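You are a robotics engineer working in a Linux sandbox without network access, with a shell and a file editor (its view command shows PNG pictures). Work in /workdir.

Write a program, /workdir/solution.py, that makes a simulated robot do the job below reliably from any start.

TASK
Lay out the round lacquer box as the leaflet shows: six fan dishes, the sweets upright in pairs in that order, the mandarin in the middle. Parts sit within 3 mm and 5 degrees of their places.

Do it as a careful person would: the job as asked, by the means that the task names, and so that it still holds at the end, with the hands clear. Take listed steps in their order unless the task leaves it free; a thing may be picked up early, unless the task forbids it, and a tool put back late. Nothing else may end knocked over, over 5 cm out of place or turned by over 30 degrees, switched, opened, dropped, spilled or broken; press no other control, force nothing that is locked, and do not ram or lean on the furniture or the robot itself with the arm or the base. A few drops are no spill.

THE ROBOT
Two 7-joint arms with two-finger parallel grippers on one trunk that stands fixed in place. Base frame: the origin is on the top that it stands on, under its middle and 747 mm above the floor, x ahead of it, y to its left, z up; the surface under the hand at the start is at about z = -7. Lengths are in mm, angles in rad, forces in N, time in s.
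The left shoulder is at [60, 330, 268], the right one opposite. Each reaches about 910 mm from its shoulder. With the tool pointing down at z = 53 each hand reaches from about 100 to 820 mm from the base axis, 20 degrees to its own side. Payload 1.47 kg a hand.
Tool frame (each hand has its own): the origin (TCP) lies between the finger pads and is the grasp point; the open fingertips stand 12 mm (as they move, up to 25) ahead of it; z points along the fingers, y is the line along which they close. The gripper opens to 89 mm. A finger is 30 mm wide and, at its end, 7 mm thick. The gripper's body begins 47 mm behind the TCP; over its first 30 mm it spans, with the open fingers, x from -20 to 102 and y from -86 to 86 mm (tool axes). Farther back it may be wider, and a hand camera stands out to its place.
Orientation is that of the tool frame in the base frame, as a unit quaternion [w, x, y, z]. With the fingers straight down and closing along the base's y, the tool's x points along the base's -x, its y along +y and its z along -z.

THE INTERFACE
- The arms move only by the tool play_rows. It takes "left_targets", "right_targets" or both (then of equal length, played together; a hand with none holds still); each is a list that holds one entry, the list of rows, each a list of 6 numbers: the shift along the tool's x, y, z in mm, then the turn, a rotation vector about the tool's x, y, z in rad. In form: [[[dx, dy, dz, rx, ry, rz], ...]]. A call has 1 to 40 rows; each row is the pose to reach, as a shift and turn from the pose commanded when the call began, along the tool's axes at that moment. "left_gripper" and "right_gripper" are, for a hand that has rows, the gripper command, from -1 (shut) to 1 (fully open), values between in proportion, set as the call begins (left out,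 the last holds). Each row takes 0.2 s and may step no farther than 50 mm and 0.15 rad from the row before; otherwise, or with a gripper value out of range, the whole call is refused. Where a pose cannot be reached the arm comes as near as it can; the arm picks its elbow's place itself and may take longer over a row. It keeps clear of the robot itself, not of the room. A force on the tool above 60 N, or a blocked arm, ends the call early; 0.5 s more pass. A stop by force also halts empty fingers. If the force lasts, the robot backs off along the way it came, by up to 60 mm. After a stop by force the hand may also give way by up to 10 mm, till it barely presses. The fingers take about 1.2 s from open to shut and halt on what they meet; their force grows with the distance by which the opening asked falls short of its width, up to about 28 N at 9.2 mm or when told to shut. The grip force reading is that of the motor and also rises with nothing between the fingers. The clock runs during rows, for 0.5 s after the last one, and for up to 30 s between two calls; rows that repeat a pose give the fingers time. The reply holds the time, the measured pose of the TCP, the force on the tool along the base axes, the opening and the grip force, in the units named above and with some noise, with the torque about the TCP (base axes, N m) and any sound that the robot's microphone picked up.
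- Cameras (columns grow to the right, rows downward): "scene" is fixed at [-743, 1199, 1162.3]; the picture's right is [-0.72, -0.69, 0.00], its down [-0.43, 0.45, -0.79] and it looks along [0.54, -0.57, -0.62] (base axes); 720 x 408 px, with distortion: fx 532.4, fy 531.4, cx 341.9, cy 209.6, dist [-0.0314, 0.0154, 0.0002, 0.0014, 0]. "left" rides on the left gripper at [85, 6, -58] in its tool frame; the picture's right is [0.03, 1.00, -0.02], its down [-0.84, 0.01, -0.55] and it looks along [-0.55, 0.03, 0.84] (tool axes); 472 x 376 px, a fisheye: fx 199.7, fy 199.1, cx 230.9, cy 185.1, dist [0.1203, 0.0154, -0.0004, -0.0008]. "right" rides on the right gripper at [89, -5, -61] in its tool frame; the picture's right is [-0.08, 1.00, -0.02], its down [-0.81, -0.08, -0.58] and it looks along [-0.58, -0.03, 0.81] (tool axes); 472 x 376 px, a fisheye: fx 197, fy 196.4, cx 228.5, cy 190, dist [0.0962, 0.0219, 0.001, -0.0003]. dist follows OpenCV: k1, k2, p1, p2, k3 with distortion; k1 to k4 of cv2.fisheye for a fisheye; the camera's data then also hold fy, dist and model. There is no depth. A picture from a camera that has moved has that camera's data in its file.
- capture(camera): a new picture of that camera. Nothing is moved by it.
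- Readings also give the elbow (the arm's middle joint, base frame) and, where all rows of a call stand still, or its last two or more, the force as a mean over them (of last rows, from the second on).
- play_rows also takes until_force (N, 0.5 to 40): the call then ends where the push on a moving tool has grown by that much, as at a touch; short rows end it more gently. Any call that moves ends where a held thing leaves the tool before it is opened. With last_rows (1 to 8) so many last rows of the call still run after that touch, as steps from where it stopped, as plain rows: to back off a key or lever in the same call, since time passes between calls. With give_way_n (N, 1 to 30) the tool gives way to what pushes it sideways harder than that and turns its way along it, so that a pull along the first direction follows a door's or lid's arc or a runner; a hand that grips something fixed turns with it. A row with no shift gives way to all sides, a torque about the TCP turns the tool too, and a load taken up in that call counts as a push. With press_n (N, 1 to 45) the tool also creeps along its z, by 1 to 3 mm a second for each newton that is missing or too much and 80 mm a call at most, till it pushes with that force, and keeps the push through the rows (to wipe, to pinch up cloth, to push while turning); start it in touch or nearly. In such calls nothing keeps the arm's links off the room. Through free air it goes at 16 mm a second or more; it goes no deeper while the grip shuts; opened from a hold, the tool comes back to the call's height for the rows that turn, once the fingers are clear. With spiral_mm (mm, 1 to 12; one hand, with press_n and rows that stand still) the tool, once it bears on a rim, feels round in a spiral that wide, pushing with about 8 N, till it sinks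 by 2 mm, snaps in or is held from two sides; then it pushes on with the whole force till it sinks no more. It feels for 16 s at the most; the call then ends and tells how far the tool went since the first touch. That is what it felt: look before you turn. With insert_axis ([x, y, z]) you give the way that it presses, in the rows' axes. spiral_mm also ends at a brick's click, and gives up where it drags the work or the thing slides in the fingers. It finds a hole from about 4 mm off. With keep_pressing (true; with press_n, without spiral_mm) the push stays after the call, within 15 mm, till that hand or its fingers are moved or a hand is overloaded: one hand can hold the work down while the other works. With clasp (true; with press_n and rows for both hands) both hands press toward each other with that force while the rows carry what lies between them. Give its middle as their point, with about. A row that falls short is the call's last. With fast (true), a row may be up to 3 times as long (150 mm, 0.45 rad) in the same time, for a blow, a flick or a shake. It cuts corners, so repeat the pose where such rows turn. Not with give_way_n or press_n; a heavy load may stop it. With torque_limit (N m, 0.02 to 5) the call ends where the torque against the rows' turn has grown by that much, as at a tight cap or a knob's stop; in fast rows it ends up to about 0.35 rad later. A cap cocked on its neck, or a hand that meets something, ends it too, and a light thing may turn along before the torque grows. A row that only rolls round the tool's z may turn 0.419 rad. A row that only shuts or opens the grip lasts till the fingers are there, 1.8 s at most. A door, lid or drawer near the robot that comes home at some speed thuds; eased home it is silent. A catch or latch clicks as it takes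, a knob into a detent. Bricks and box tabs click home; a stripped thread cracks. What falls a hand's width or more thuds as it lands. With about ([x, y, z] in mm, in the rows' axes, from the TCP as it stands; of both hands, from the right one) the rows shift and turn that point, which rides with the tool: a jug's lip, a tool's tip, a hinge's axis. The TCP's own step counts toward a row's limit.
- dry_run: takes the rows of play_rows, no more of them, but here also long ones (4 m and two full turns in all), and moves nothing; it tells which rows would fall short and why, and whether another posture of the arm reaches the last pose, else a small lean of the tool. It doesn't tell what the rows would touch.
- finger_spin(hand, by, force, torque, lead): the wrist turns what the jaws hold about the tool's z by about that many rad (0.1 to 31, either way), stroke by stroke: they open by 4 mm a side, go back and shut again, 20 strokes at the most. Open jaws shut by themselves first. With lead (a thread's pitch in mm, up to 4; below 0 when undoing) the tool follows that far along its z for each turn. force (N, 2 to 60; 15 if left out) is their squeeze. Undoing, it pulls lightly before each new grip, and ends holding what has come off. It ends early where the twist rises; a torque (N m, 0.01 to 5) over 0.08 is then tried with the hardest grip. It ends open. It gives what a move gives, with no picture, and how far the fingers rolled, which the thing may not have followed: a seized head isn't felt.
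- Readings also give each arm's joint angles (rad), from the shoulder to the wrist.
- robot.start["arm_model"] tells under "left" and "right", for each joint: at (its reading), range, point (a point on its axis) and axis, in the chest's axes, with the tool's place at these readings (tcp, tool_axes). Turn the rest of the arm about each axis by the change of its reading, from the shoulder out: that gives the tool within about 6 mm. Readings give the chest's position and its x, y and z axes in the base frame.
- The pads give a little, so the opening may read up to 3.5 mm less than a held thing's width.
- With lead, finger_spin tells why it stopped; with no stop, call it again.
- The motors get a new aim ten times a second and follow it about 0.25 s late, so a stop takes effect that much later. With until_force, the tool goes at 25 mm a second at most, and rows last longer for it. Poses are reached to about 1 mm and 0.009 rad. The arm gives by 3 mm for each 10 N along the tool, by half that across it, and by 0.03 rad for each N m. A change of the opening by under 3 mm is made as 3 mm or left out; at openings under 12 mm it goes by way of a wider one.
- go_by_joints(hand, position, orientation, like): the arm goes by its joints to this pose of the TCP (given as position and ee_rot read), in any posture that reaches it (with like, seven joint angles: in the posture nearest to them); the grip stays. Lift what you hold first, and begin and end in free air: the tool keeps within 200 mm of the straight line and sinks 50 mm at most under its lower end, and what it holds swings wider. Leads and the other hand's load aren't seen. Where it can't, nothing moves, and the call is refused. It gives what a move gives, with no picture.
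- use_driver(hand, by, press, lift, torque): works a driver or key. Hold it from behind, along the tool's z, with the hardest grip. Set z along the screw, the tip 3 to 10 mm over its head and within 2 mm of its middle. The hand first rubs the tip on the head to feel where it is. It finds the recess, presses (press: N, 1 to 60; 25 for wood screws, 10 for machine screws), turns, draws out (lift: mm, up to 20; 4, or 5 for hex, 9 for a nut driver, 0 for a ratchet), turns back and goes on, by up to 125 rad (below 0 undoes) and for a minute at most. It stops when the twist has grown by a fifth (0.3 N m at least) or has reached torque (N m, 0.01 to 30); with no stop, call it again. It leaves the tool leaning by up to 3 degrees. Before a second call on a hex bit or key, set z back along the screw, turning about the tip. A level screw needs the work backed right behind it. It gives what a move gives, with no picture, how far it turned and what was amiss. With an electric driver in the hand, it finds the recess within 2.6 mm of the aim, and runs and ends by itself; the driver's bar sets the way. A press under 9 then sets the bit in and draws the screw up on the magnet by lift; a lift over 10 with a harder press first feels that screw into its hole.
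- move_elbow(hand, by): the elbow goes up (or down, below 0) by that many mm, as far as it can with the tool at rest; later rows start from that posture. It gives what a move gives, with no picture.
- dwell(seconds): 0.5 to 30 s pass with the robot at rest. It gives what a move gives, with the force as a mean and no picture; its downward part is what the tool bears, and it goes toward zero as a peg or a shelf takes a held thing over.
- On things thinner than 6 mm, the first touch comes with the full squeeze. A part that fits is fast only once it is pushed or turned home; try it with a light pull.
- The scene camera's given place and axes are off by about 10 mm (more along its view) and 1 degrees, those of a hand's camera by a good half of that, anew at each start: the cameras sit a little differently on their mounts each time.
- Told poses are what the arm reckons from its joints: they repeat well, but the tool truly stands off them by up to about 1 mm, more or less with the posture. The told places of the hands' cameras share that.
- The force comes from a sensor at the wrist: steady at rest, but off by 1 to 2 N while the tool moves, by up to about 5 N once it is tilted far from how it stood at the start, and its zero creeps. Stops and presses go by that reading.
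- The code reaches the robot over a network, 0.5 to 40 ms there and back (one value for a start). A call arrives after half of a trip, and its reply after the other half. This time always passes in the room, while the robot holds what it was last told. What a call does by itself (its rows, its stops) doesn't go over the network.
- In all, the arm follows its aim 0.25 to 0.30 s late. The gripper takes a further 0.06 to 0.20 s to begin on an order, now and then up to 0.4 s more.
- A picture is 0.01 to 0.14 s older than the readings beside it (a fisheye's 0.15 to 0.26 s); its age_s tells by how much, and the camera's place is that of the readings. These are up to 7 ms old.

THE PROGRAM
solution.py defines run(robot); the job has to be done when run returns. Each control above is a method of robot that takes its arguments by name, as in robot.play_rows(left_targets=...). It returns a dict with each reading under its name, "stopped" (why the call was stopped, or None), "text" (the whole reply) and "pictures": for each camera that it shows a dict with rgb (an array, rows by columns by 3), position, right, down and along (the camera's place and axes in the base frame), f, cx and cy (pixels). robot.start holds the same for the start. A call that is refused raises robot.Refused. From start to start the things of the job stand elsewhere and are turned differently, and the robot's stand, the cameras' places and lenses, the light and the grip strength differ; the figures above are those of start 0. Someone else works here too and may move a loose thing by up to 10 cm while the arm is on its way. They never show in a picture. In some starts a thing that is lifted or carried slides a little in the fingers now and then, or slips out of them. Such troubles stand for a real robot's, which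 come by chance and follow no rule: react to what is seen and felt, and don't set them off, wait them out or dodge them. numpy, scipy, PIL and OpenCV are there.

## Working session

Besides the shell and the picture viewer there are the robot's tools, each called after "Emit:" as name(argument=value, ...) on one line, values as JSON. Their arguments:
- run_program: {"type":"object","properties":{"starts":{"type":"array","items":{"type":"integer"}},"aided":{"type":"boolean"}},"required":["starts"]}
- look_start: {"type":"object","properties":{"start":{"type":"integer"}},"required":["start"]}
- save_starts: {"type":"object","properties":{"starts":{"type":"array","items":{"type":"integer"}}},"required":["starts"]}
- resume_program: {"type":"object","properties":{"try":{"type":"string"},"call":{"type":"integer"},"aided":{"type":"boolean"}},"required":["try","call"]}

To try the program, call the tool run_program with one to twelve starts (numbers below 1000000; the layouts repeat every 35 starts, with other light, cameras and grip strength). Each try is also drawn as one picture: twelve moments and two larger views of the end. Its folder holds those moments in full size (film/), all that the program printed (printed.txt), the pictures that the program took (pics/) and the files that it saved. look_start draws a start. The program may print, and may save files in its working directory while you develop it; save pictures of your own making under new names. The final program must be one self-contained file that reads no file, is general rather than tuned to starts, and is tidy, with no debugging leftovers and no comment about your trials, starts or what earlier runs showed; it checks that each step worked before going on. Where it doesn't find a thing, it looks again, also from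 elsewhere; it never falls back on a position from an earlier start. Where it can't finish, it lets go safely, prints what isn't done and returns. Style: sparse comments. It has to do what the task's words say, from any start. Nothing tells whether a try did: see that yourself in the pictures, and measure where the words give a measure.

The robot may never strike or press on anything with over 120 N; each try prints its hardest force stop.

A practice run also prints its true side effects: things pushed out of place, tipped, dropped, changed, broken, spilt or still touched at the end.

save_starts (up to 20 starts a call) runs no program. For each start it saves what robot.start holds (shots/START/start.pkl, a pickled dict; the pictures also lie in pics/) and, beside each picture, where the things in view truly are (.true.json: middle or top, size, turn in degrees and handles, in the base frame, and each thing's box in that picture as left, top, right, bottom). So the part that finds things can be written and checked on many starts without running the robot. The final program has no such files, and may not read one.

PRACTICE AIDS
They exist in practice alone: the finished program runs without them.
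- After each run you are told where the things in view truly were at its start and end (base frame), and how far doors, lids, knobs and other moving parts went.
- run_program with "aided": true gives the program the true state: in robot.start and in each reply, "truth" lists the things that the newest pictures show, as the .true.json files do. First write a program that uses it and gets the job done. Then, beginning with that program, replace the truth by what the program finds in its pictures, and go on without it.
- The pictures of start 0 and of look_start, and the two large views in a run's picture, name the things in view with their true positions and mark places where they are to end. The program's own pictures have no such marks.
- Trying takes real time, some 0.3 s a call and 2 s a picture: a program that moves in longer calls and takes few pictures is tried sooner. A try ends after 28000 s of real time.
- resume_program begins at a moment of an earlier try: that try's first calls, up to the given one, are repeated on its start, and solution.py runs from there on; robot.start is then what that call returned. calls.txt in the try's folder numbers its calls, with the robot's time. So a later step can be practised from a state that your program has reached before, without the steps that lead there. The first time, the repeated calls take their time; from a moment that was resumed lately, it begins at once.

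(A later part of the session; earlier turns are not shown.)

View /workdir/tmp/b.png

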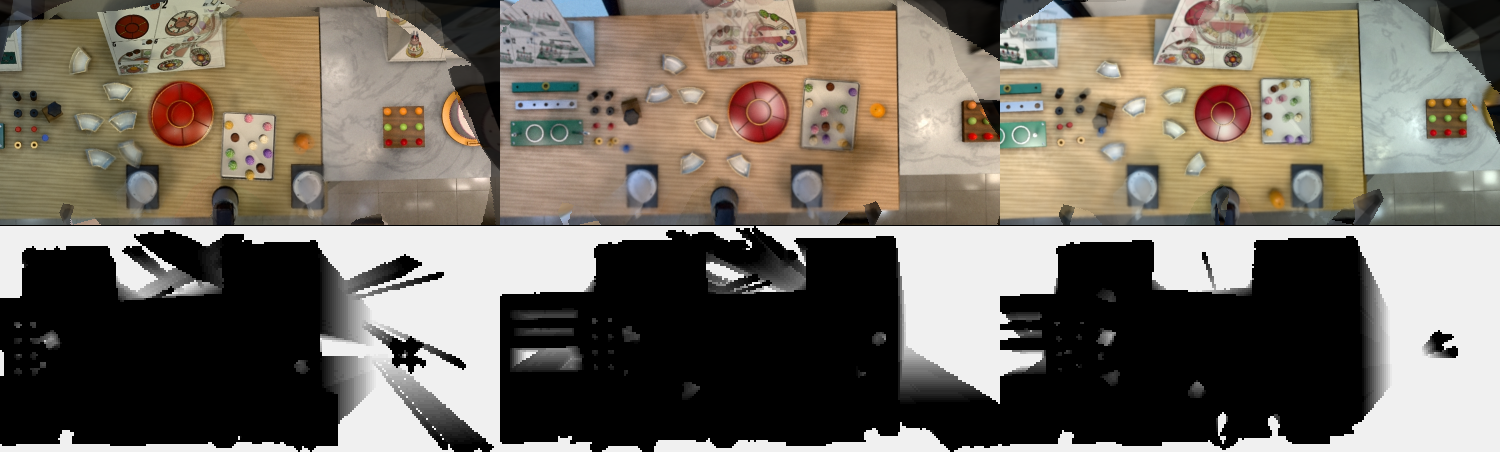

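```bash
cd /workdir && ls && wc -l src/* && cat mk && cat src/a_shapes.py src/b_view.py
```

```text
data
dev
mk
nt
pics
runs
shots
solution.py
src
start0
tmp
  245 src/a_shapes.py
   88 src/b_view.py
  169 src/c_fit.py
  203 src/d_find.py
  151 src/e_hand.py
  115 src/f_scene.py
  236 src/g_plan.py
  367 src/h_job.py
 1574 total
#!/bin/bash
cd /workdir; if [ "$1" = final ]; then cat src/*.py > solution.py; else cat src/*.py dev/rec.py $1 > solution.py; fi; python -c "import solution" && wc -l solution.py
"""Lay out the lacquer box: six fan dishes, the sweets in pairs, the mandarin in the middle.

Lengths are in mm. Heights count from the table top, which each hand finds by touch.
A pose is (x, y, z, roll, tilt): roll is the tool's yaw against the line from the arm's base,
tilt leans the tool about the line on which the fingers close, camera side up.
"""
import re
from contextlib import suppress
from dataclasses import dataclass, replace
from functools import cached_property
from itertools import product

import cv2
import numpy as np
from scipy import ndimage, optimize
from scipy.spatial import ConvexHull
from scipy.spatial.transform import Rotation

# Sizes for a box of radius 120; they are all scaled by the box as measured.
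BOX_RADIUS, BOX_FLOOR, BOX_HEIGHT, DIVIDER_HEIGHT = 120.0, 8.0, 19.0, 16.0
RING_BEAD, RIM_BEAD, BEAD_HEIGHT = 47.7, 117.8, 19.7
DISH_INNER, DISH_OUTER, DISH_SIDE, DISH_WALL = 52.8, 111.5, 2.6, 3.8
DISH_MIDDLE, DISH_HEIGHT, DISH_FLOOR = 82.15, 22.3, 4.0
TRAY_FLOOR, TRAY_HEIGHT = 4.5, 13.0

# From the leaflet: one pair to a dish, anticlockwise from the dish on the right.
SWEETS = ("sesame ball", "green tea ball", "cocoa cookie", "rose coconut ball", "almond cookie", "taro swirl puff")
PAIR_RADIUS, PAIR_ANGLE = 85.0, np.radians(13)
PLACES = {"dish": [(cell,) for cell in range(6)],
          **{kind: [(cell, -1), (cell, 1)] for cell, kind in enumerate(SWEETS)},
          "mandarin": [()]}

# Against white: log(red / green), log(blue / green), log(green), and how far each may stray.
COLOURS = {
    "sesame ball": ((0.18, -0.62, -0.16), (0.08, 0.14, 0.35)),
    "green tea ball": ((-0.22, -0.47, -0.22), (0.08, 0.15, 0.35)),
    "cocoa cookie": ((0.53, -0.64, -1.14), (0.10, 0.20, 0.35)),
    "rose coconut ball": ((0.40, 0.18, -0.37), (0.10, 0.09, 0.35)),
    "almond cookie": ((0.03, -0.14, 0.05), (0.04, 0.05, 0.30)),
    "taro swirl puff": ((0.25, 0.55, -0.70), (0.09, 0.13, 0.35)),
    "mandarin": ((0.65, -1.30, -0.35), (0.14, 0.35, 0.40)),
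}

SIXTH = np.pi / 3
UP = np.array([0.0, 0.0, 1.0])


class Trouble(Exception):
    """A step did not work out."""


def unit(angle):
    angle = np.asarray(angle, float)
    return np.stack([np.cos(angle), np.sin(angle), np.zeros_like(angle)], -1)


def turned(points, angle):
    x, y, z = np.moveaxis(np.asarray(points, float), -1, 0)
    c, s = np.cos(angle), np.sin(angle)
    return np.stack(np.broadcast_arrays(c * x - s * y, s * x + c * y, z), -1)


def bearing(offset):
    return np.arctan2(offset[..., 1], offset[..., 0])


def span(offset):
    return np.hypot(offset[..., 0], offset[..., 1])


def wrapped(angle, period=2 * np.pi):
    return (angle + period / 2) % period - period / 2


def excess(value):
    return np.maximum(value, 0)


def normalised(vectors):
    return vectors / (np.linalg.norm(vectors, axis=-1, keepdims=True) + 1e-12)


def lattice(*axes):
    return np.stack(np.meshgrid(*axes, indexing="ij"), -1).astype(float)


CIRCLE = unit(np.linspace(0, 2 * np.pi, 72, endpoint=False))


@dataclass(frozen=True)
class Round:
    """Looks like a cylinder about the height `waist`, its edges rounded by `fillet`; is `width` wide in the grip."""
    radius: float
    height: float
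    waist: float
    fillet: float
    width: float
    grip_height: float
    squeeze: float


BALL = Round(16.0, 27.3, 11.3, 16.0, 30.0, 11.0, 6.5)
COOKIE = Round(15.3, 16.4, 8.2, 2.5, 32.0, 13.5, 7.0)
MANDARIN = Round(26.5, 47.0, 23.5, 23.5, 53.0, 22.0, 4.0)


def dish_distance(points):
    """Signed level distance from a dish's outer faces, for unscaled points in its own frame."""
    x, y = points[..., 0] + DISH_MIDDLE, np.abs(points[..., 1])
    radius = np.hypot(x, y)
    side = y * np.cos(SIXTH / 2) - x * np.sin(SIXTH / 2) + DISH_SIDE
    return np.maximum(np.maximum(radius - DISH_OUTER, DISH_INNER - radius), side)


def dish_rim():
    """Points along the middle of the top of a dish's walls, with their outward normals."""
    half = DISH_WALL / 2
    points, normals = [], []
    for radius, sign, count in ((DISH_OUTER - half, 1, 31), (DISH_INNER + half, -1, 14)):
        end = SIXTH / 2 - (DISH_SIDE + half + 3) / radius
        out = unit(np.linspace(-end, end, count))
        points.append(radius * out)
        normals.append(sign * out)
    for sign in (1, -1):
        out = unit(sign * (SIXTH / 2 + np.pi / 2))
        along = np.linspace(DISH_INNER + 5, DISH_OUTER - 5, 19)[:, None]
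        points.append(along * unit(sign * SIXTH / 2) - (DISH_SIDE + half) * out)
        normals.append(np.tile(out, (19, 1)))
    return np.concatenate(points) + [-DISH_MIDDLE, 0, DISH_HEIGHT], np.concatenate(normals)


RIM_POINTS, RIM_NORMALS = dish_rim()


@dataclass(eq=False)
class Thing:
    """A part of the set. `at` is the middle of its foot; a dish's `yaw` points at its long wall."""
    kind: str
    at: np.ndarray
    scale: float
    yaw: float = 0.0
    place: tuple = None
    belief: float = 1.0
    extent = 65.0

    @property
    def shape(self):
        return MANDARIN if self.kind == "mandarin" else COOKIE if "cookie" in self.kind else BALL

    def distance(self, points):
        local = turned(points - self.at, -self.yaw) / self.scale
        z = local[..., 2]
        if self.kind == "dish":
            level = dish_distance(local)
            cavity = np.minimum(-level - DISH_WALL, z - DISH_FLOOR)
            gap = np.maximum(np.maximum(level, z - DISH_HEIGHT), cavity)
        else:
            shape = self.shape
            gap = np.hypot(excess(span(local) - shape.radius + shape.fillet),
                           excess(z - shape.height + shape.fillet)) - shape.fillet
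        return self.scale * np.maximum(gap, -z)


@dataclass(eq=False)
class Box:
    """`at` is the middle of its foot; `yaw` points at the place of the first dish."""
    at: np.ndarray
    yaw: float
    scale: float
    extent = 130.0

    def place(self, key):
        """The part that belongs at a place: (cell,) is a dish, (cell, side) a sweet, () the mandarin."""
        if not key:
            return Thing("mandarin", self.at + self.scale * BOX_FLOOR * UP, self.scale, 0.0, key)
        yaw = self.yaw + key[0] * SIXTH
        if len(key) == 1:
            at = DISH_MIDDLE * unit(yaw) + BOX_FLOOR * UP
            return Thing("dish", self.at + self.scale * at, self.scale, yaw, key)
        yaw += key[1] * PAIR_ANGLE
        at = PAIR_RADIUS * unit(yaw) + (BOX_FLOOR + DISH_FLOOR) * UP
        return Thing(SWEETS[key[0]], self.at + self.scale * at, self.scale, yaw, key)

    def distance(self, points):
        local = (points - self.at) / self.scale
        walls = np.minimum(np.abs(span(local) - RING_BEAD), np.abs(span(local) - RIM_BEAD + 1)) - 3.3
        return self.scale * np.maximum(walls, local[..., 2] - BOX_HEIGHT)


@dataclass(eq=False)
class Tray:
    at: np.ndarray
    yaw: float
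    scale: float
    half_size: np.ndarray
    extent = 200.0

    def level_gap(self, points):
        return (np.abs(turned(points - self.at, -self.yaw)[..., :2]) - self.half_size).max(-1)

    def distance(self, points):
        return np.maximum(np.abs(self.level_gap(points) + 3.5) - 3.5, points[..., 2] - TRAY_HEIGHT * self.scale)


def nearest_gap(bodies, points, cap=30.0):
    gap = np.full(points.shape[:-1], cap)
    for body in bodies:
        near = span(points - body.at) < cap + body.extent
        gap[near] = np.minimum(gap[near], body.distance(points[near]))
    return gap


def stand_gap(points, side=0):
    """Distance from the arms' columns and foot plates, the mast, and the shoulder of the arm not on `side`."""
    x, y, z = np.moveaxis(points, -1, 0)
    column = np.hypot(x - 60, np.abs(y) - 330) - 62 - (y * side < 0) * np.clip(z - 130, 0, 48)
    plate = np.maximum(np.maximum(np.abs(x - 55) - 87, np.abs(np.abs(y) - 330) - 65), z - 10)
    return np.minimum(np.minimum(column, plate), np.hypot(x, y) - 52)


def tip_ahead(opening):
    """How far the fingertips stand ahead of the TCP; the fingers swing on 55 mm links."""
    return np.sqrt(55.0 ** 2 - (opening / 2 - 8.95) ** 2) - 30.0


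def gripper_parts(opening):
    """The gripper as convex clouds of points in the tool frame: both fingers, their links, the body."""
    tip, half = tip_ahead(opening), opening / 2
    pad = lattice(np.linspace(-15, 15, 9), [half, half + 6.8], tip - np.array([0, 3, 6, 9, 13, 18, 25, 40]))
    rib = lattice([-9, 0, 9], [half + 12], tip - np.array([12, 20, 30, 40]))
    joint = lattice([-17, 17], [half - 2, half + 22], [tip - 40])
    knuckle = lattice([-17, 17], [15, 62], [-65, -80])
    body = lattice([-20, 22], np.linspace(-55, 55, 7), [-47, -77])
    finger, link = (np.concatenate([a.reshape(-1, 3), b.reshape(-1, 3)]) for a, b in ((pad, rib), (joint, knuckle)))
    return [finger, finger * [1, -1, 1], link, link * [1, -1, 1], body.reshape(-1, 3)]


def hand_bulk(opening):
    """Points on all of the hand but its fingers, with the camera and the wrist."""
    knuckles = lattice([-20, 20], np.array([-1, 1]) * (62 + 0.27 * opening), [-47, -77])
    camera = lattice([45, 68, 102], [-25, 0, 25], [-47, -75])
    wrist = 52 * CIRCLE[::6] + np.array([-95, -150, -210, -270])[:, None, None] * UP
    return np.concatenate([part.reshape(-1, 3) for part in gripper_parts(opening)[2:] + [knuckles, camera, wrist]])


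def camera_place(picture):
    u, _, v = np.linalg.svd(np.array([picture["right"], picture["down"], picture["along"]], float).T)
    return np.array(picture["position"], float), u @ v


def chroma_of(rgb):
    """log(red / green), log(blue / green) and log(green) at each pixel."""
    level = np.log(cv2.GaussianBlur(rgb, (0, 0), 0.8) + 10)
    return np.dstack([level[..., 0] - level[..., 1], level[..., 2] - level[..., 1], level[..., 1]])


class View:
    """A picture from a hand's fisheye camera, with the camera's place corrected for its mount."""

    def __init__(self, picture, hand):
        self.hand, self.opening = hand, hand.opening
        self.rgb = picture["rgb"].astype(np.float32)
        self.focal = np.array([picture["f"], picture["fy"]])
        self.centre = np.array([picture["cx"], picture["cy"]])
        self.lens = np.r_[np.asarray(picture["dist"], float)[::-1], 1]
        self.told = camera_place(picture)
        self.correct(hand.mount_error)

    def correct(self, error):
        position, axes = self.told[0] - self.hand.table * UP, self.told[1]
        self.tool_axes = axes @ self.hand.mount[1].T
        self.tool = position - self.tool_axes @ self.hand.mount[0]
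        self.position = position + axes @ error[:3]
        self.axes = axes @ Rotation.from_rotvec(error[3:]).as_matrix()
        self.__dict__.pop("unhidden", None)

    def pixels(self, points):
        local = (points - self.position) @ self.axes
        across = span(local) + 1e-9
        angle = np.minimum(np.arctan2(across, local[..., 2]), 1.7)
        stretch = angle * np.polyval(self.lens, angle ** 2) / across
        return local[..., :2] * stretch[..., None] * self.focal + self.centre

    def sample(self, image, points):
        pixels = self.pixels(points).astype(np.float32)
        flat = np.resize(pixels, (pixels.size // 2048 + 1, 1024, 2))
        values = cv2.remap(image, flat, None, cv2.INTER_LINEAR).reshape(-1, *image.shape[2:])
        return values[:pixels.size // 2].reshape(pixels.shape[:-1] + image.shape[2:])

    def sees(self, points, past=()):
        """Whether points are in the picture, hidden neither by the gripper nor by the bodies `past`."""
        between_fingers = (np.abs((points - self.tool) @ self.tool_axes) < [60, self.opening / 2 - 0.5, 60]).all(-1)
        seen = (self.sample(self.unhidden, points) > 0.99) | between_fingers & (self.opening > 15)
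        if past:
            sight = points[:, None] + np.arange(3.0, 90, 3)[:, None] * normalised(self.position - points)[:, None]
            seen &= nearest_gap(past, sight, cap=2.0).min(1) > 0.8
        return seen

    def steepness(self, points):
        """Cosine of the angle between the vertical and the line of sight."""
        return normalised(self.position - points)[..., 2]

    def worth(self, at):
        """How good the view is of a small thing at this place."""
        return self.sees(at + 20 * CIRCLE[::6]).mean() * (self.steepness(at) / np.linalg.norm(self.position - at) * 300) ** 2

    @cached_property
    def unhidden(self):
        hidden = np.ones(self.rgb.shape[:2], np.uint8)
        cv2.circle(hidden, np.round(self.centre).astype(int), 228, 0, -1)
        for part in gripper_parts(self.opening):
            pixels = self.pixels(self.tool + part @ self.tool_axes.T)
            cv2.fillConvexPoly(hidden, cv2.convexHull(np.round(pixels).astype(np.int32)), 1)
        return 1 - cv2.dilate(hidden, np.ones((5, 5), np.uint8), borderValue=1).astype(np.float32)

    @cached_property
    def chroma(self):
        return chroma_of(self.rgb)

    @cached_property
    def plain_chroma(self):
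        """The chroma without light specks, such as seeds and sprinkles."""
        return chroma_of(cv2.morphologyEx(self.rgb, cv2.MORPH_OPEN, cv2.getStructuringElement(cv2.MORPH_ELLIPSE, (5, 5))))

    def colour(self, points):
        """The chroma at points, against that of the table's wood, which takes out the camera's cast."""
        return self.sample(self.chroma, points) - np.r_[self.hand.wood, 0].astype(np.float32)


def best_views(views, at, count=2):
    return sorted(views, key=lambda view: -view.worth(at))[:count]
```

```bash
cd /workdir && cat src/c_fit.py src/d_find.py
```

```text
STEP = 0.25
RSP = 0.3
GOLD, BROWN, CREAM = np.array([[0.0, 1.0, -0.6], [-0.3, 1.0, -1.0], [0.8, 0.7, -0.9]])
DIVIDER_RADII = np.linspace(58, 106, 10)


def profiles(view, image, points, normals, length):
    """The image along each normal."""
    steps = np.arange(-round(length / STEP), round(length / STEP) + 1) * STEP
    line = points[:, None] + steps[:, None] * normals[:, None]
    return ndimage.gaussian_filter1d(view.sample(image, line), 1.5, axis=1)


def peaks(response):
    index = response[:, 1:-1].argmax(1) + 1
    before, top, after = (response[np.arange(len(response)), index + k] for k in (-1, 0, 1))
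    shift = np.clip((before - after) / (2 * np.minimum(before + after - 2 * top, -1e-6)), -1, 1)
    return (index + shift - response.shape[1] // 2) * STEP, np.where(top >= np.maximum(before, after), top, 0)


def line_tracer(tints, flank=3.0):
    """Finds where a thin line crosses each normal that is stronger in its tint than both its sides."""
    def trace(view, points, normals, reach):
        colours = profiles(view, view.rgb, points, normals, reach + flank)
        level, k = (colours * np.reshape(tints, (-1, 1, 3))).sum(2), round(flank / STEP)
        left, middle, right = level[:, :-2 * k], level[:, k:-k], level[:, 2 * k:]
        shift, strength = peaks(middle - (left + right) / 4 - np.maximum(left, right) / 2)
        return shift, True, strength > 3
    return trace


def trace_edge(view, points, normals, reach, flank=2.5):
    """Finds where round a closed outline a thing's own colour has given way to that of its background."""
    colours = profiles(view, view.plain_chroma, points, normals, reach + flank)
    seen = view.sees(points + np.linspace(-1, 1, 5)[:, None, None] * (reach + flank) * normals).all(0)
    k, weights = round(flank / STEP), seen[:, None, None] + 1e-6
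    colours, weights = (ndimage.gaussian_filter1d(a, 2, axis=0, mode="wrap") for a in (colours * weights, weights))
    colours = colours / weights * [1, 1, 0.2]
    colours -= colours[:, -k:].mean(1, keepdims=True)
    change = colours[:, :k].mean(1, keepdims=True)
    own = (colours * change).sum(2) / ((change ** 2).sum(2) + 1e-9)
    return np.clip((own - 0.35) / 0.3, -0.5, 0.5).sum(1) * STEP, seen, np.linalg.norm(change[:, 0], axis=1) > 0.03


def fit_outline(views, outline, trace, start, spread, reaches, past=()):
    """Fit `outline(values, view)` to what `trace` finds across it, in ever narrower bands.

    Returns the values and the share of the points in view that agree with them.
    """
    values, spread = np.array(start, float), np.array(spread, float)
    for reach in reaches:
        marks, in_view = [], 0
        for view in views:
            points, normals, tangents = outline(values, view)
            shift, seen, found = trace(view, points, normals, reach)
            seen = seen & view.sees(points, past)
            planes = normalised(np.cross(points + shift[:, None] * normals - view.position, tangents))
            marks.append((seen & found, planes[seen & found] @ view.axes))
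            in_view += seen.sum()

        def misses(trial):
            parts = []
            for view, (used, planes) in zip(views, marks):
                rays = normalised(outline(trial, view)[0][used] - view.position) @ view.axes
                parts.append(view.focal[0] * (rays * planes).sum(1))
            return np.concatenate(parts + [0.5 * (trial - start) / spread])

        result = optimize.least_squares(misses, values, loss="cauchy", f_scale=0.25 * reach, x_scale=spread,
                                        ftol=1e-5, max_nfev=25)
        values = result.x
    pixel = np.mean([np.linalg.norm(outline(values, view)[0].mean(0) - view.position) / view.focal[0] for view in views])
    agree = np.abs(result.fun[:-len(values)]) < max(1.0, 0.8 / pixel)
    return values, agree.sum() / max(in_view, len(points) / 4)


def box_lines(box, dishes=()):
    """The beads, dividers and dish rims of the box, unscaled in its own frame: points, normals, tints."""
    lines = [(radius * CIRCLE + BEAD_HEIGHT * UP, CIRCLE, GOLD) for radius in (RING_BEAD, RIM_BEAD)]
    filled = [dish.place[0] for dish in dishes]
    for cell in range(6):
        if cell not in filled and (cell + 1) % 6 not in filled:
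            out = np.tile(unit((cell + 0.5) * SIXTH), (len(DIVIDER_RADII), 1))
            lines.append((DIVIDER_RADII[:, None] * out + (BOX_FLOOR + DIVIDER_HEIGHT) / 2 * UP, np.cross(UP, out), BROWN))
    for dish in dishes:
        at, yaw = turned(dish.at - box.at, -box.yaw) / box.scale, dish.yaw - box.yaw
        lines.append((at + turned(RIM_POINTS[::2], yaw), turned(RIM_NORMALS[::2], yaw), CREAM))
    return [np.concatenate([np.broadcast_to(line[k], line[0].shape) for line in lines]) for k in range(3)]


def posed_lines(points, normals, at, yaw, scale):
    normals = turned(normals, yaw)
    return at + scale * turned(points, yaw), normals, np.cross(UP, normals)


def box_yaw(views, box, dishes=()):
    """The turn, within a sixth, at which the box's lines stand out most."""
    points, normals, tints = box_lines(box, dishes)
    yaws, votes = box.yaw + np.radians(np.arange(-30, 30, 1.5)), []
    for yaw in yaws:
        line, across, _ = posed_lines(points, normals, box.at, yaw, box.scale)
        votes.append(0)
        for view in views:
            left, middle, right = ((view.sample(view.rgb, line + k * across) * tints).sum(1) for k in (-4, 0, 4))
            votes[-1] += (np.clip(middle - np.maximum(left, right), 0, 15) * view.sees(line)).sum()
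    return yaws[np.argmax(votes)]


def fit_mount(views, error, box, height_spread, reaches):
    """Fit the error of the camera's mount together with the empty box, seen with the wrist rolled."""
    points, normals, tints = box_lines(box)

    def outline(values, view):
        view.correct(values[:6])
        return posed_lines(points, normals, values[6:9], *values[9:])

    start = np.r_[error, box.at, box.yaw, box.scale]
    spread = np.r_[[6.0] * 3, [0.01] * 3, 10, 10, height_spread, 0.1, 0.05]
    values, share = fit_outline(views, outline, line_tracer(tints), start, spread, reaches)
    for view in views:
        view.correct(values[:6])
    return values[:6], Box(values[6:9], *values[9:]), share


def fit_box(views, box, dishes, past, reaches=(3, 2)):
    points, normals, tints = box_lines(box, dishes)

    def outline(values, view):
        return posed_lines(points, normals, values[:3], values[3], box.scale)

    values, share = fit_outline(views, outline, line_tracer(tints), np.r_[box.at, box.yaw], [3, 3, 0.3, 0.02], reaches, past)
    return Box(values[:3], values[3], box.scale), share


def fit_dish(views, dish, past=(), reaches=(6, 3.5, 2.5), height_spread=0.02, lean_spread=1e-4):
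    """The dish as fitted to the bright top of its walls, the share of them found, and its lean."""
    def outline(values, view):
        axes = Rotation.from_euler("ZYX", values[3:]).as_matrix()
        return values[:3] + dish.scale * RIM_POINTS @ axes.T, RIM_NORMALS @ axes.T, np.cross(UP, RIM_NORMALS) @ axes.T

    spread = [8, 8, height_spread, 0.15, lean_spread, lean_spread]
    values, share = fit_outline(views, outline, line_tracer(CREAM), np.r_[dish.at, dish.yaw, 0, 0], spread, reaches, past)
    return replace(dish, at=values[:3], yaw=values[3]), share, np.hypot(*values[4:])


def silhouette(thing, view):
    """The outline of a round thing as a view sees it, relative to the thing's foot."""
    shape = thing.shape
    towards = view.position - thing.at - thing.scale * shape.waist * UP
    lean = thing.scale * shape.radius / np.linalg.norm(towards)
    across = normalised(np.cross(towards, view.axes[:, 1]))
    ring = CIRCLE[:, :2] @ [across, normalised(np.cross(towards, across))]
    normals = np.sqrt(1 - lean ** 2) * ring + lean * normalised(towards)
    points = shape.fillet * normals + (shape.radius - shape.fillet) * normalised(normals * [1, 1, 0])
    points[:, 2] += shape.waist + (shape.height - shape.waist - shape.fillet) * np.sign(normals[:, 2])
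    return thing.scale * points, normals, np.cross(towards, normals)


def fit_round(views, thing, past=(), reaches=(5, 3, 2.5), spread=(8, 8, 0.02)):
    shapes = {view: silhouette(thing, view) for view in views}

    def outline(values, view):
        points, normals, tangents = shapes[view]
        return values[:3] + points + values[3] * normals, normals, tangents

    values, share = fit_outline(views, outline, trace_edge, np.r_[thing.at, 0], np.r_[spread, RSP], reaches, past)
    global LASTR; LASTR = values[3]
    return replace(thing, at=values[:3]), share


CELL = 4.0
TABLE_LOW, TABLE_HIGH = np.array([-100.0, -1100.0]), np.array([800.0, 900.0])


def level_grid(height, low=TABLE_LOW, high=TABLE_HIGH, step=CELL):
    return lattice(np.arange(low[0], high[0], step), np.arange(low[1], high[1], step), [height])[:, :, 0]


def on_map(table_map, points):
    cells = np.moveaxis((points[..., :2] - TABLE_LOW) / CELL, -1, 0)
    return ndimage.map_coordinates(table_map, cells.reshape(2, -1), order=1).reshape(cells.shape[1:])


def blur(image, sigma):
    return cv2.GaussianBlur(image.astype(np.float32), (0, 0), sigma)


def patch(reach):
    steps = np.arange(-reach, reach + 1)
    return lattice(steps, steps, [0])[:, :, 0]


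def contrast(image, inside, outside):
    return cv2.filter2D(image.astype(np.float32), -1, (inside / inside.sum() - outside / outside.sum()).astype(np.float32))


def summits(score, apart, least):
    """The cells at which a score peaks, best first."""
    tops = cv2.dilate(score, (span(patch(apart)) <= apart).astype(np.uint8))
    return sorted(map(tuple, np.argwhere((score == tops) & (score > least))), key=lambda cell: -score[cell])


def find_box(views, scale=1.0):
    """Where the table shows a red rim with a red middle, or None."""
    grid = level_grid(0.7 * BOX_HEIGHT)
    red = weight = 0
    for view in views:
        trust = view.sees(grid) * view.steepness(grid) ** 6
        red, weight = red + trust * (view.sample(view.chroma, grid)[..., 0] > 0.7), weight + trust
    red, radius = red / (weight + 0.003), span(patch(40)) * CELL / scale
    around = (radius > 126) & (radius < 145)
    score = contrast(red, radius < 42, around) + contrast(red, np.abs(radius - 113) < 5, around)
    cells = summits(score, 30, 0.6)
    return grid[cells[0]] * [1, 1, 0] if cells else None


def wood_chroma(views, box):
    around = box.at + np.array([140, 160, 180, 200])[:, None, None] * box.scale * CIRCLE
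    seen = np.concatenate([view.sample(view.chroma, around)[view.sees(around)] for view in views])[:, :2]
    stray = span(seen - np.median(seen, 0))
    return np.median(seen[stray <= np.median(stray)], 0)


def against_wood(view, grid):
    """The picture laid flat: its colour less that of the wood nearby, and how far to trust it."""
    trust = view.sees(grid) * excess(view.steepness(grid)) ** 6
    colour = view.colour(grid)
    wood = np.zeros_like(colour)
    for _ in range(3):
        bare = ((trust > 0.002) & (span(colour - wood) < 0.11))[::3, ::3, None]
        coarse = blur(colour[::3, ::3] * bare, 5) / (blur(bare, 5)[..., None] + [0.02, 0.02, 1e-4])
        wood = cv2.resize(coarse.astype(np.float32), colour.shape[1::-1])
    return colour - wood, trust


def wood_seen(view, grid):
    colour, trust = against_wood(view, grid)
    return (span(colour) < 0.11) & (colour[..., 2] > -0.7), trust


def find_tray(views, box):
    """The largest patch near the box that has wood along four square sides, or None."""
    grid = level_grid(TRAY_HEIGHT * box.scale)
    woods, trusts = np.swapaxes([wood_seen(view, grid) for view in views], 0, 1)
    wood = (woods * trusts).sum(0) / (trusts.sum(0) + 1e-4)
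    patches, _ = ndimage.label((wood > 0.5) | (span(grid - box.at) < BOX_RADIUS * box.scale + 4))
    depth = CELL * ndimage.distance_transform_edt((patches == 0) | (np.bincount(patches.ravel())[patches] < 200))
    steps, best = np.arange(40.0, 230), (1.6, None)
    for cell in summits(blur(depth, 5) * (depth < 135) * (span(grid - box.at) < 550), 25, 55):
        for yaw in np.radians(np.arange(-45, 45, 0.75)):
            lines = turned(lattice(steps, np.arange(-72, 73, 6), [0])[:, :, 0], yaw + np.pi / 2 * np.arange(4)[:, None, None])
            shares = on_map(wood, grid[cell] + lines).mean(2)
            edges = shares[:, 6:] - np.maximum.accumulate(shares, 1)[:, :-6]
            if edges.max(1).sum() > best[0] and edges.max(1).min() > 0.15:
                ahead, behind = steps[edges.argmax(1) + 3].reshape(2, 2)
                at = grid[cell] * [1, 1, 0] + turned(np.r_[ahead - behind, 0] / 2, yaw)
                best = edges.max(1).sum(), Tray(at, yaw, box.scale, (ahead + behind) / 2)
    return best[1]


class Room:
    """Distances from whatever else stands about. Space is free where a view sees table or set through it."""
    STEP, TOP = 8.0, 240.0

    def __init__(self, views, known):
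        table = level_grid(0)
        known = known(table).astype(np.float32)
        grid = level_grid(0, step=self.STEP)[:, :, None] + np.arange(0, self.TOP, self.STEP)[:, None] * UP
        free = np.zeros(grid.shape[:3], bool)
        for view in views:
            wood = ndimage.binary_opening(wood_seen(view, table)[0], span(patch(3)) <= 3)
            over = table + (view.position - table) * 25 / view.position[2]
            ground = (wood | (known + on_map(known, over) > 0.5)) & view.sees(table)
            behind = view.position + (grid - view.position) * view.position[2] / (view.position[2] - grid[..., 2:])
            free |= on_map(ground.astype(np.float32), behind) > 0.8
        free = np.logical_or.accumulate(free, axis=2)
        self.field = self.STEP * (ndimage.distance_transform_edt(free) - ndimage.distance_transform_edt(~free))

    def gap(self, points):
        cells = (points - np.r_[TABLE_LOW, 0]).reshape(-1, 3).T / self.STEP
        gap = ndimage.map_coordinates(self.field, cells, order=1, mode="nearest").reshape(points.shape[:-1])
        return np.maximum(gap, points[..., 2] - self.TOP - 60)


def find_dishes(views, scale, wanted):
    """Fan-shaped patches, whiter than the wood around them and with a bright rim, where `wanted` holds."""
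    grid = level_grid(0.6 * DISH_HEIGHT * scale)
    white = weight = 0
    for view in views:
        colour, trust = against_wood(view, grid)
        level = np.where(colour[..., 2] > -0.45, np.clip((colour[..., 1] - colour[..., 0]) / 0.16, 0, 1), 0.2)
        level[colour[..., 0] > 0.3] = 0
        white, weight = white + trust * level, weight + trust
    white = (white + 0.002) / (weight + 0.005)
    yaws, scores = np.radians(np.arange(0, 360, 6)), []
    for yaw in yaws:
        distance = dish_distance(turned(patch(20) * CELL / scale, -yaw))
        scores.append(contrast(white, np.clip(-distance - 1, 0, 4), np.clip(distance, 0, 4) * (distance < 16)))
    score, yaw = np.max(scores, 0) * wanted(grid).astype(np.float32), yaws[np.argmax(scores, 0)]
    dishes = []
    for cell in summits(score, 12, 0.4)[:16]:
        guess = Thing("dish", grid[cell] * [1, 1, 0], scale, yaw[cell])
        dish, share, _ = fit_dish(best_views(views, guess.at), guess, reaches=(9, 6, 4, 3))
        if share > 0.5:
            dishes.append(replace(dish, belief=share * score[cell]))
    return dishes


def round_spots(views, shape, scale, low, high, wanted):
    """Places at which something of this shape's size stands out all round, best first."""
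    grid = level_grid(scale * (shape.waist + 2), low, high, scale * shape.radius / 6)
    total = weight = 0
    for view in views:
        flat = blur(view.colour(grid) * [1, 1, 0.5], 1)
        sides = []
        for out in CIRCLE[::6, :2]:
            inner, outer = (np.roll(flat, np.round(k * out).astype(int), (0, 1)) for k in (3.6, 8))
            sides.append(np.linalg.norm(inner - outer, axis=-1))
        trust = ndimage.minimum_filter(view.sees(grid), 11) * view.steepness(grid) ** 6
        total, weight = total + trust * np.sort(sides, 0)[1:5].mean(0), weight + trust
    score = blur(total / (weight + 0.01), 1) * wanted(grid).astype(np.float32)
    return [grid[cell] * [1, 1, 0] for cell in summits(score, 9, 0.035)[:40]]


def colours_of(views, thing):
    """The colour of a round thing and that of its background."""
    own, behind, weights = [], [], []
    for view in views:
        points, normals, _ = silhouette(thing, view)
        middle = thing.at + points.mean(0)
        inside = middle + np.array([0.2, 0.45, 0.65])[:, None, None] * (points - points.mean(0))
        inside, around = inside[view.sees(inside)], thing.at + points + 7 * normals
        around = view.colour(around[view.sees(around)]) if view.sees(around).sum() > 5 else None
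        if len(inside) > 40 and around is not None:
            own.append(view.colour(inside).mean(0))
            behind.append(np.median(around[around[:, 2] >= np.median(around[:, 2])], 0))
            weights.append(view.worth(middle) + 1e-6)
    if not weights:
        return np.full((2, 3), 9.0)
    return np.average([own, behind], 1, weights)


def colour_misfit(views, thing, white):
    """How far, in tolerances, a thing's colour is from that of its kind."""
    own, behind = colours_of(views, thing)
    reference = behind if span(behind[:2] - white) < 0.1 else np.r_[white, behind[2] + 0.15]
    mean, stray = COLOURS[thing.kind]
    return np.linalg.norm((own - reference - mean) / stray)




def find_rounds(views, kinds, scale, around, reach, floor, wanted):
    """For each spot that may be one of these kinds: the thing of each kind as it fits there."""
    shapes = {Thing(kind, around, scale).shape: kind for kind in kinds}
    found = []
    for spot in round_spots(views, next(iter(shapes)), scale, around[:2] - reach, around[:2] + reach, wanted):
        fits = {shape: fit_round(best_views(views, spot), Thing(kind, spot + floor(spot) * UP, scale))
                for shape, kind in shapes.items()}
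        if max(share for _, share in fits.values()) > 0.55:
            fits = [fits[Thing(kind, spot, scale).shape] for kind in kinds]
            found.append([replace(thing, kind=kind, belief=share) for kind, (thing, share) in zip(kinds, fits)])
    return found


def name_rounds(views, found, white):
    """Share the kinds out among the spots, by colour and outline."""
    if not found:
        return []
    costs = np.array([[colour_misfit(best_views(views, thing.at), thing, white) + 4 * (1 - thing.belief)
                       for thing in fits] for fits in found])
    pairs = zip(*optimize.linear_sum_assignment(np.minimum(costs, 5)))
    return [found[spot][kind] for spot, kind in pairs if costs[spot, kind] < 5]
```

```bash
cd /workdir && cat src/e_hand.py src/f_scene.py
```

```text
SHOULDER = np.array([60.0, 330.0, 268.0])
FULLY_OPEN = 88.7
HIGH = 320.0


def tool_axes(yaw, tilt):
    yaw, tilt = np.broadcast_arrays(yaw, tilt)
    out, c, s = unit(yaw), np.cos(tilt)[..., None], np.sin(tilt)[..., None]
    return np.stack([s * UP - c * out, np.cross(UP, out), -s * out - c * UP], -1)


def raised(poses, by):
    return poses + np.asarray(by, float)[..., None] * [0, 0, 1, 0, 0]


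def at_height(poses, height):
    return raised(poses, height - poses[..., 2])


class Hand:
    """One arm. Rows count from the pose last commanded, so that pose is tracked as `aim`."""

    def __init__(self, robot, name):
        self.robot, self.name = robot, name
        self.side = 1 if name == "left" else -1
        self.base = SHOULDER * [1, self.side, 0]
        self.table, self.wood, self.mount_error = -5.0, np.zeros(2), np.zeros(6)
        self.read(robot.start)
        self.aim, self.aim_axes = self.position, self.axes
        position, axes = camera_place(robot.start["pictures"][name])
        self.mount = self.axes.T @ (position - self.position), self.axes.T @ axes
        self.rest = self.overhead(1.1)

    def read(self, reply):
        self.position, self.force, self.joints, turn = (
            np.array(reply[f"{self.name}_{key}"], float) for key in ("position", "force", "joint angles", "ee_rot"))
        self.axes = Rotation.from_quat(np.roll(turn, -1)).as_matrix()
        self.opening = reply[f"{self.name}_width"]
        return reply["stopped"]

    @property
    def pose(self):
        wrist = np.pi + self.side * self.joints[6]
        roll = wrist + wrapped(bearing(self.aim_axes[:, 1]) - np.pi / 2 - bearing(self.aim - self.base) - wrist)
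        return np.r_[self.aim - self.table * UP, roll, np.arctan2(self.aim_axes[2, 0], -self.aim_axes[2, 2])]

    def yaw(self, poses):
        return bearing(poses[..., :3] - self.base) + poses[..., 3]

    def frame(self, poses):
        return tool_axes(self.yaw(poses), poses[..., 4])

    def carried(self, poses, points):
        """Where points of the tool frame are at each pose."""
        return poses[..., None, :3] + points @ np.swapaxes(self.frame(poses), -1, -2)

    def poses(self, places, yaws, tilt):
        rolls = (yaws - bearing(places - self.base)) % (2 * np.pi)
        return np.concatenate([places, np.stack(np.broadcast_arrays(rolls, tilt), -1)], -1)

    def to_polar(self, poses):
        offset = poses[..., :3] - self.base
        return np.concatenate([np.stack([span(offset), bearing(offset)], -1), poses[..., 2:]], -1)

    def from_polar(self, polar):
        return np.concatenate([(self.base + polar[..., :1] * unit(polar[..., 1]))[..., :2], polar[..., 2:]], -1)

    def overhead(self, outward):
        return self.from_polar(np.array([400, self.side * outward, HIGH, np.pi, 0.25]))

    def between(self, start, end, shares):
        """Poses on the way from start to end, which bends round the arm's base."""
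        start, end = self.to_polar(start)[..., None, :], self.to_polar(end)[..., None, :]
        return self.from_polar(start + np.reshape(shares, (-1, 1)) * (end - start))

    def effort(self, start, end, step=45.0):
        """How many rows the way takes at full speed."""
        start, end = self.to_polar(start), self.to_polar(end)
        out, round_, up, roll, tilt = np.moveaxis(end - start, -1, 0)
        length = np.sqrt(out ** 2 + (round_ * np.maximum(start[..., 0], end[..., 0])) ** 2 + up ** 2)
        return np.maximum(length / step, np.hypot(round_ + roll, tilt) / 0.13)

    def strain(self, poses):
        """A cost that grows as the arm folds up, stretches out or runs out of roll."""
        wrist = poses[..., :3] - 247 * self.frame(poses)[..., 2] - self.base - SHOULDER * UP
        return ((excess(215 - span(wrist)) / 20) ** 2 + (excess(np.linalg.norm(wrist, axis=-1) - 675) / 20) ** 2
                + (excess(np.abs(poses[..., 3] - np.pi) - 2.85) / 0.07) ** 2)

    def targets(self, poses):
        shifts = (poses[:, :3] + self.table * UP - self.aim) @ self.aim_axes
        turns = Rotation.from_matrix(self.aim_axes.T @ self.frame(poses)).as_rotvec()
        return {f"{self.name}_targets": [np.c_[shifts, turns].tolist()]}

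    def out_of_reach(self, path):
        """The first pose on a path that the arm would not reach, or None."""
        legs = [(a, b, self.effort(a, b)) for a, b in zip([self.pose] + path, path) if self.effort(a, b) > 0.01]
        stride = max(4.0, sum(effort for _, _, effort in legs) / (40 - len(legs)))
        poses = [self.between(a, b, np.linspace(0, 1, int(effort / stride) + 2)[1:]) for a, b, effort in legs]
        poses = np.concatenate(poses or [[self.pose]])
        short = re.search(r"fall short: row (\d+)", self.robot.dry_run(**self.targets(poses))["text"])
        return poses[int(short[1]) - 1] if short else None

    def move(self, goal, step=45.0, **guard):
        """Ease over to a pose. Returns why the arm did not get there, or None."""
        effort = self.effort(self.pose, goal, step)
        if effort > 22:
            return self.move(self.between(self.pose, goal, 0.5)[0], step, **guard) or self.move(goal, step, **guard)
        rows = np.arange(int(effort) + 3) + 0.5
        speeds = np.minimum(2, np.minimum(rows, rows[::-1]))
        poses = self.between(self.pose, goal, np.r_[np.cumsum(speeds) / speeds.sum(), 1])
        stopped = self.read(self.robot.play_rows(**self.targets(poses), **guard))
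        self.aim, self.aim_axes = goal[:3] + self.table * UP, self.frame(goal)
        miss, twist = self.position - self.aim, Rotation.from_matrix(self.aim_axes.T @ self.axes).as_rotvec()
        if not stopped and (np.linalg.norm(miss) > 4 or np.linalg.norm(twist) > 0.04):
            stopped = "the arm fell short"
        trust = 1.0 if stopped else 0.3
        self.aim, self.aim_axes = self.aim + trust * miss, self.aim_axes @ Rotation.from_rotvec(trust * twist).as_matrix()
        return stopped

    def follow(self, path, step=45.0):
        for goal in path:
            stopped = self.effort(self.pose, goal, 15.0) > 0.02 and self.move(goal, step)
            if stopped:
                raise Trouble(stopped)

    def lower(self, goal, step, force=3.0):
        """Feel the way straight down to a pose. Returns how far above it the hand was stopped twice."""
        touch = np.inf
        while self.move(goal, step, until_force=force):
            self.aim, self.aim_axes = np.r_[goal[:2], self.position[2]], self.frame(goal)
            if touch - self.position[2] < 1:
                break
            touch = self.position[2]
        return self.position[2] - self.table - goal[2]

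    def open_to(self, opening):
        command = float(np.clip(2 * opening / FULLY_OPEN - 1, -1, 1))
        self.read(self.robot.play_rows(**{f"{self.name}_targets": [[[0.0] * 6] * 2], f"{self.name}_gripper": command}))

    def straighten(self):
        """Bring the elbow back over the line from the shoulder to the hand."""
        pose = self.to_polar(self.pose)
        like = [-self.side * pose[1], -0.4, 0.0, 2.2, 0.0, 1.2, self.side * (pose[3] - np.pi)]
        turn = np.roll(Rotation.from_matrix(self.aim_axes).as_quat(), 1)
        self.read(self.robot.go_by_joints(hand=self.name, position=self.aim.tolist(), orientation=turn.tolist(),
                                          like=np.array(like).tolist()))

    def look(self):
        return View(self.robot.capture(camera=self.name)["pictures"][self.name], self)


class Scene:
    """What is known of the table: the box, the parts of the set, and the room around them."""

    def __init__(self):
        self.box = self.room = self.tray = None
        self.white = np.array([-0.15, 0.2])
        self.things = []

    def placed(self, key):
        return next((thing for thing in self.things if thing.place == key), None)

    def loose(self, kind):
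        return [thing for thing in self.things if thing.kind == kind and thing.place is None]

    def dishes_in_box(self):
        return [thing for thing in self.things if thing.kind == "dish" and thing.place is not None]

    def unseen(self, kinds):
        """One entry for each part of these kinds whose whereabouts are not known."""
        known = [thing.kind for thing in self.things]
        return [kind for kind in kinds for _ in range(len(PLACES[kind]) - known.count(kind))]

    def bodies(self, near, without=None, reach=190):
        return [self.box] + [thing for thing in self.things if thing is not without and span(thing.at - near) < reach]

    def tray_gap(self, points):
        """Level distance from the part of the tray that the sweets were found on."""
        if self.tray is None:
            return np.full(points.shape[:-1], 999.0)
        return (points[..., :2] @ self.tray[:, :2].T + self.tray[:, 2]).max(-1)

    def set_gap(self, points, without=None):
        """Level distance from the box and the parts."""
        gap = span(points - self.box.at) - BOX_RADIUS * self.box.scale
        for thing in self.things:
            if thing is not without:
                gap = np.minimum(gap, thing.distance(points * [1, 1, 0] + (thing.at[2] + 2) * UP))
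        return gap

    def covered(self, points):
        on_plate = stand_gap(points * [1, 1, 0]) < 10
        return (self.set_gap(points) < 10) | (self.tray_gap(points) < 60) | on_plate

    def floor(self, at):
        """The height at which a round thing stands at this place."""
        height = TRAY_FLOOR if self.tray_gap(at) < 25 else 0.0
        if span(at - self.box.at) < BOX_RADIUS * self.box.scale:
            height = BOX_FLOOR + DISH_FLOOR * (span(at - self.box.at) > DISH_INNER * self.box.scale)
        return height * self.box.scale

    def target(self, key):
        """A part in its place. A sweet's place lies halfway between what the box and its dish say."""
        target = self.box.place(key)
        dish = self.placed(key[:1]) if len(key) == 2 else None
        if dish:
            cell = self.box.place(key[:1])
            by_dish = dish.at + turned(target.at - cell.at, dish.yaw - cell.yaw)
            target.at[:2] = (target.at + by_dish)[:2] / 2
        return target

    def move_box(self, box):
        for thing in self.things:
            if span(thing.at - self.box.at) < BOX_RADIUS * box.scale:
                thing.at = box.at + turned(thing.at - self.box.at, box.yaw - self.box.yaw)
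                thing.yaw += box.yaw - self.box.yaw
        self.box = box

    def track_box(self, views, held=()):
        """Fit the box anew; False if it is not about where it was."""
        past = self.bodies(self.box.at)[1:] + list(held)
        box, share = fit_box(views, self.box, self.dishes_in_box(), past)
        if share > 0.55:
            self.move_box(box)
        return share > 0.55

    def track(self, views, thing):
        """Fit a part anew; False if it is not about where it was."""
        past = self.bodies(thing.at, thing, 130)
        if thing.kind == "dish":
            fitted, share, _ = fit_dish(views, thing, past, (3, 2) if thing.place else (8, 5, 3, 2.5))
        else:
            fitted, share = fit_round(views, thing, past)
            share *= colour_misfit(views, fitted, self.white) < 5
        if share > 0.5:
            thing.at, thing.yaw = fitted.at, fitted.yaw
        return share > 0.5

    def detect(self, views, kind, around, reach):
        """Forget the loose parts like `kind` around a place, and find them there afresh."""
        kinds, scale = SWEETS if kind in SWEETS else (kind,), self.box.scale
        self.things = [thing for thing in self.things
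                       if thing.place is not None or thing.kind not in kinds or span(thing.at - around) > reach]
        kept = [thing.at for thing in self.things if kind == "dish" or thing.kind != "dish"]

        def wanted(points):
            apart = np.min([span(points - at) for at in kept] + [stand_gap(points + 20 * UP) + 15], 0)
            rim = np.abs(span(points - self.box.at) - BOX_RADIUS * scale)
            return (span(points - around) < reach + 10) & (apart > 22) & ((rim > 14) | (kind == "dish"))

        missing = self.unseen(kinds)
        if kind == "dish":
            self.things += sorted(find_dishes(views, scale, wanted), key=lambda dish: -dish.belief)[:len(missing)]
        elif missing:
            first = kind in SWEETS and self.tray is None
            floor = (lambda at: TRAY_FLOOR * scale) if first else self.floor
            found = find_rounds(views, missing, scale, around, reach + 40, floor, wanted)
            if first and found:
                self.white = np.median([colours_of(views, fits[0])[1, :2] for fits in found[:10]], 0)
            self.things += name_rounds(views, found, self.white)

    def outline_tray(self):
        sweets = np.array([thing.at for thing in self.things if thing.kind in SWEETS])
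        self.tray = ConvexHull((sweets[:, None] + CIRCLE[::6]).reshape(-1, 3)[:, :2]).equations
```

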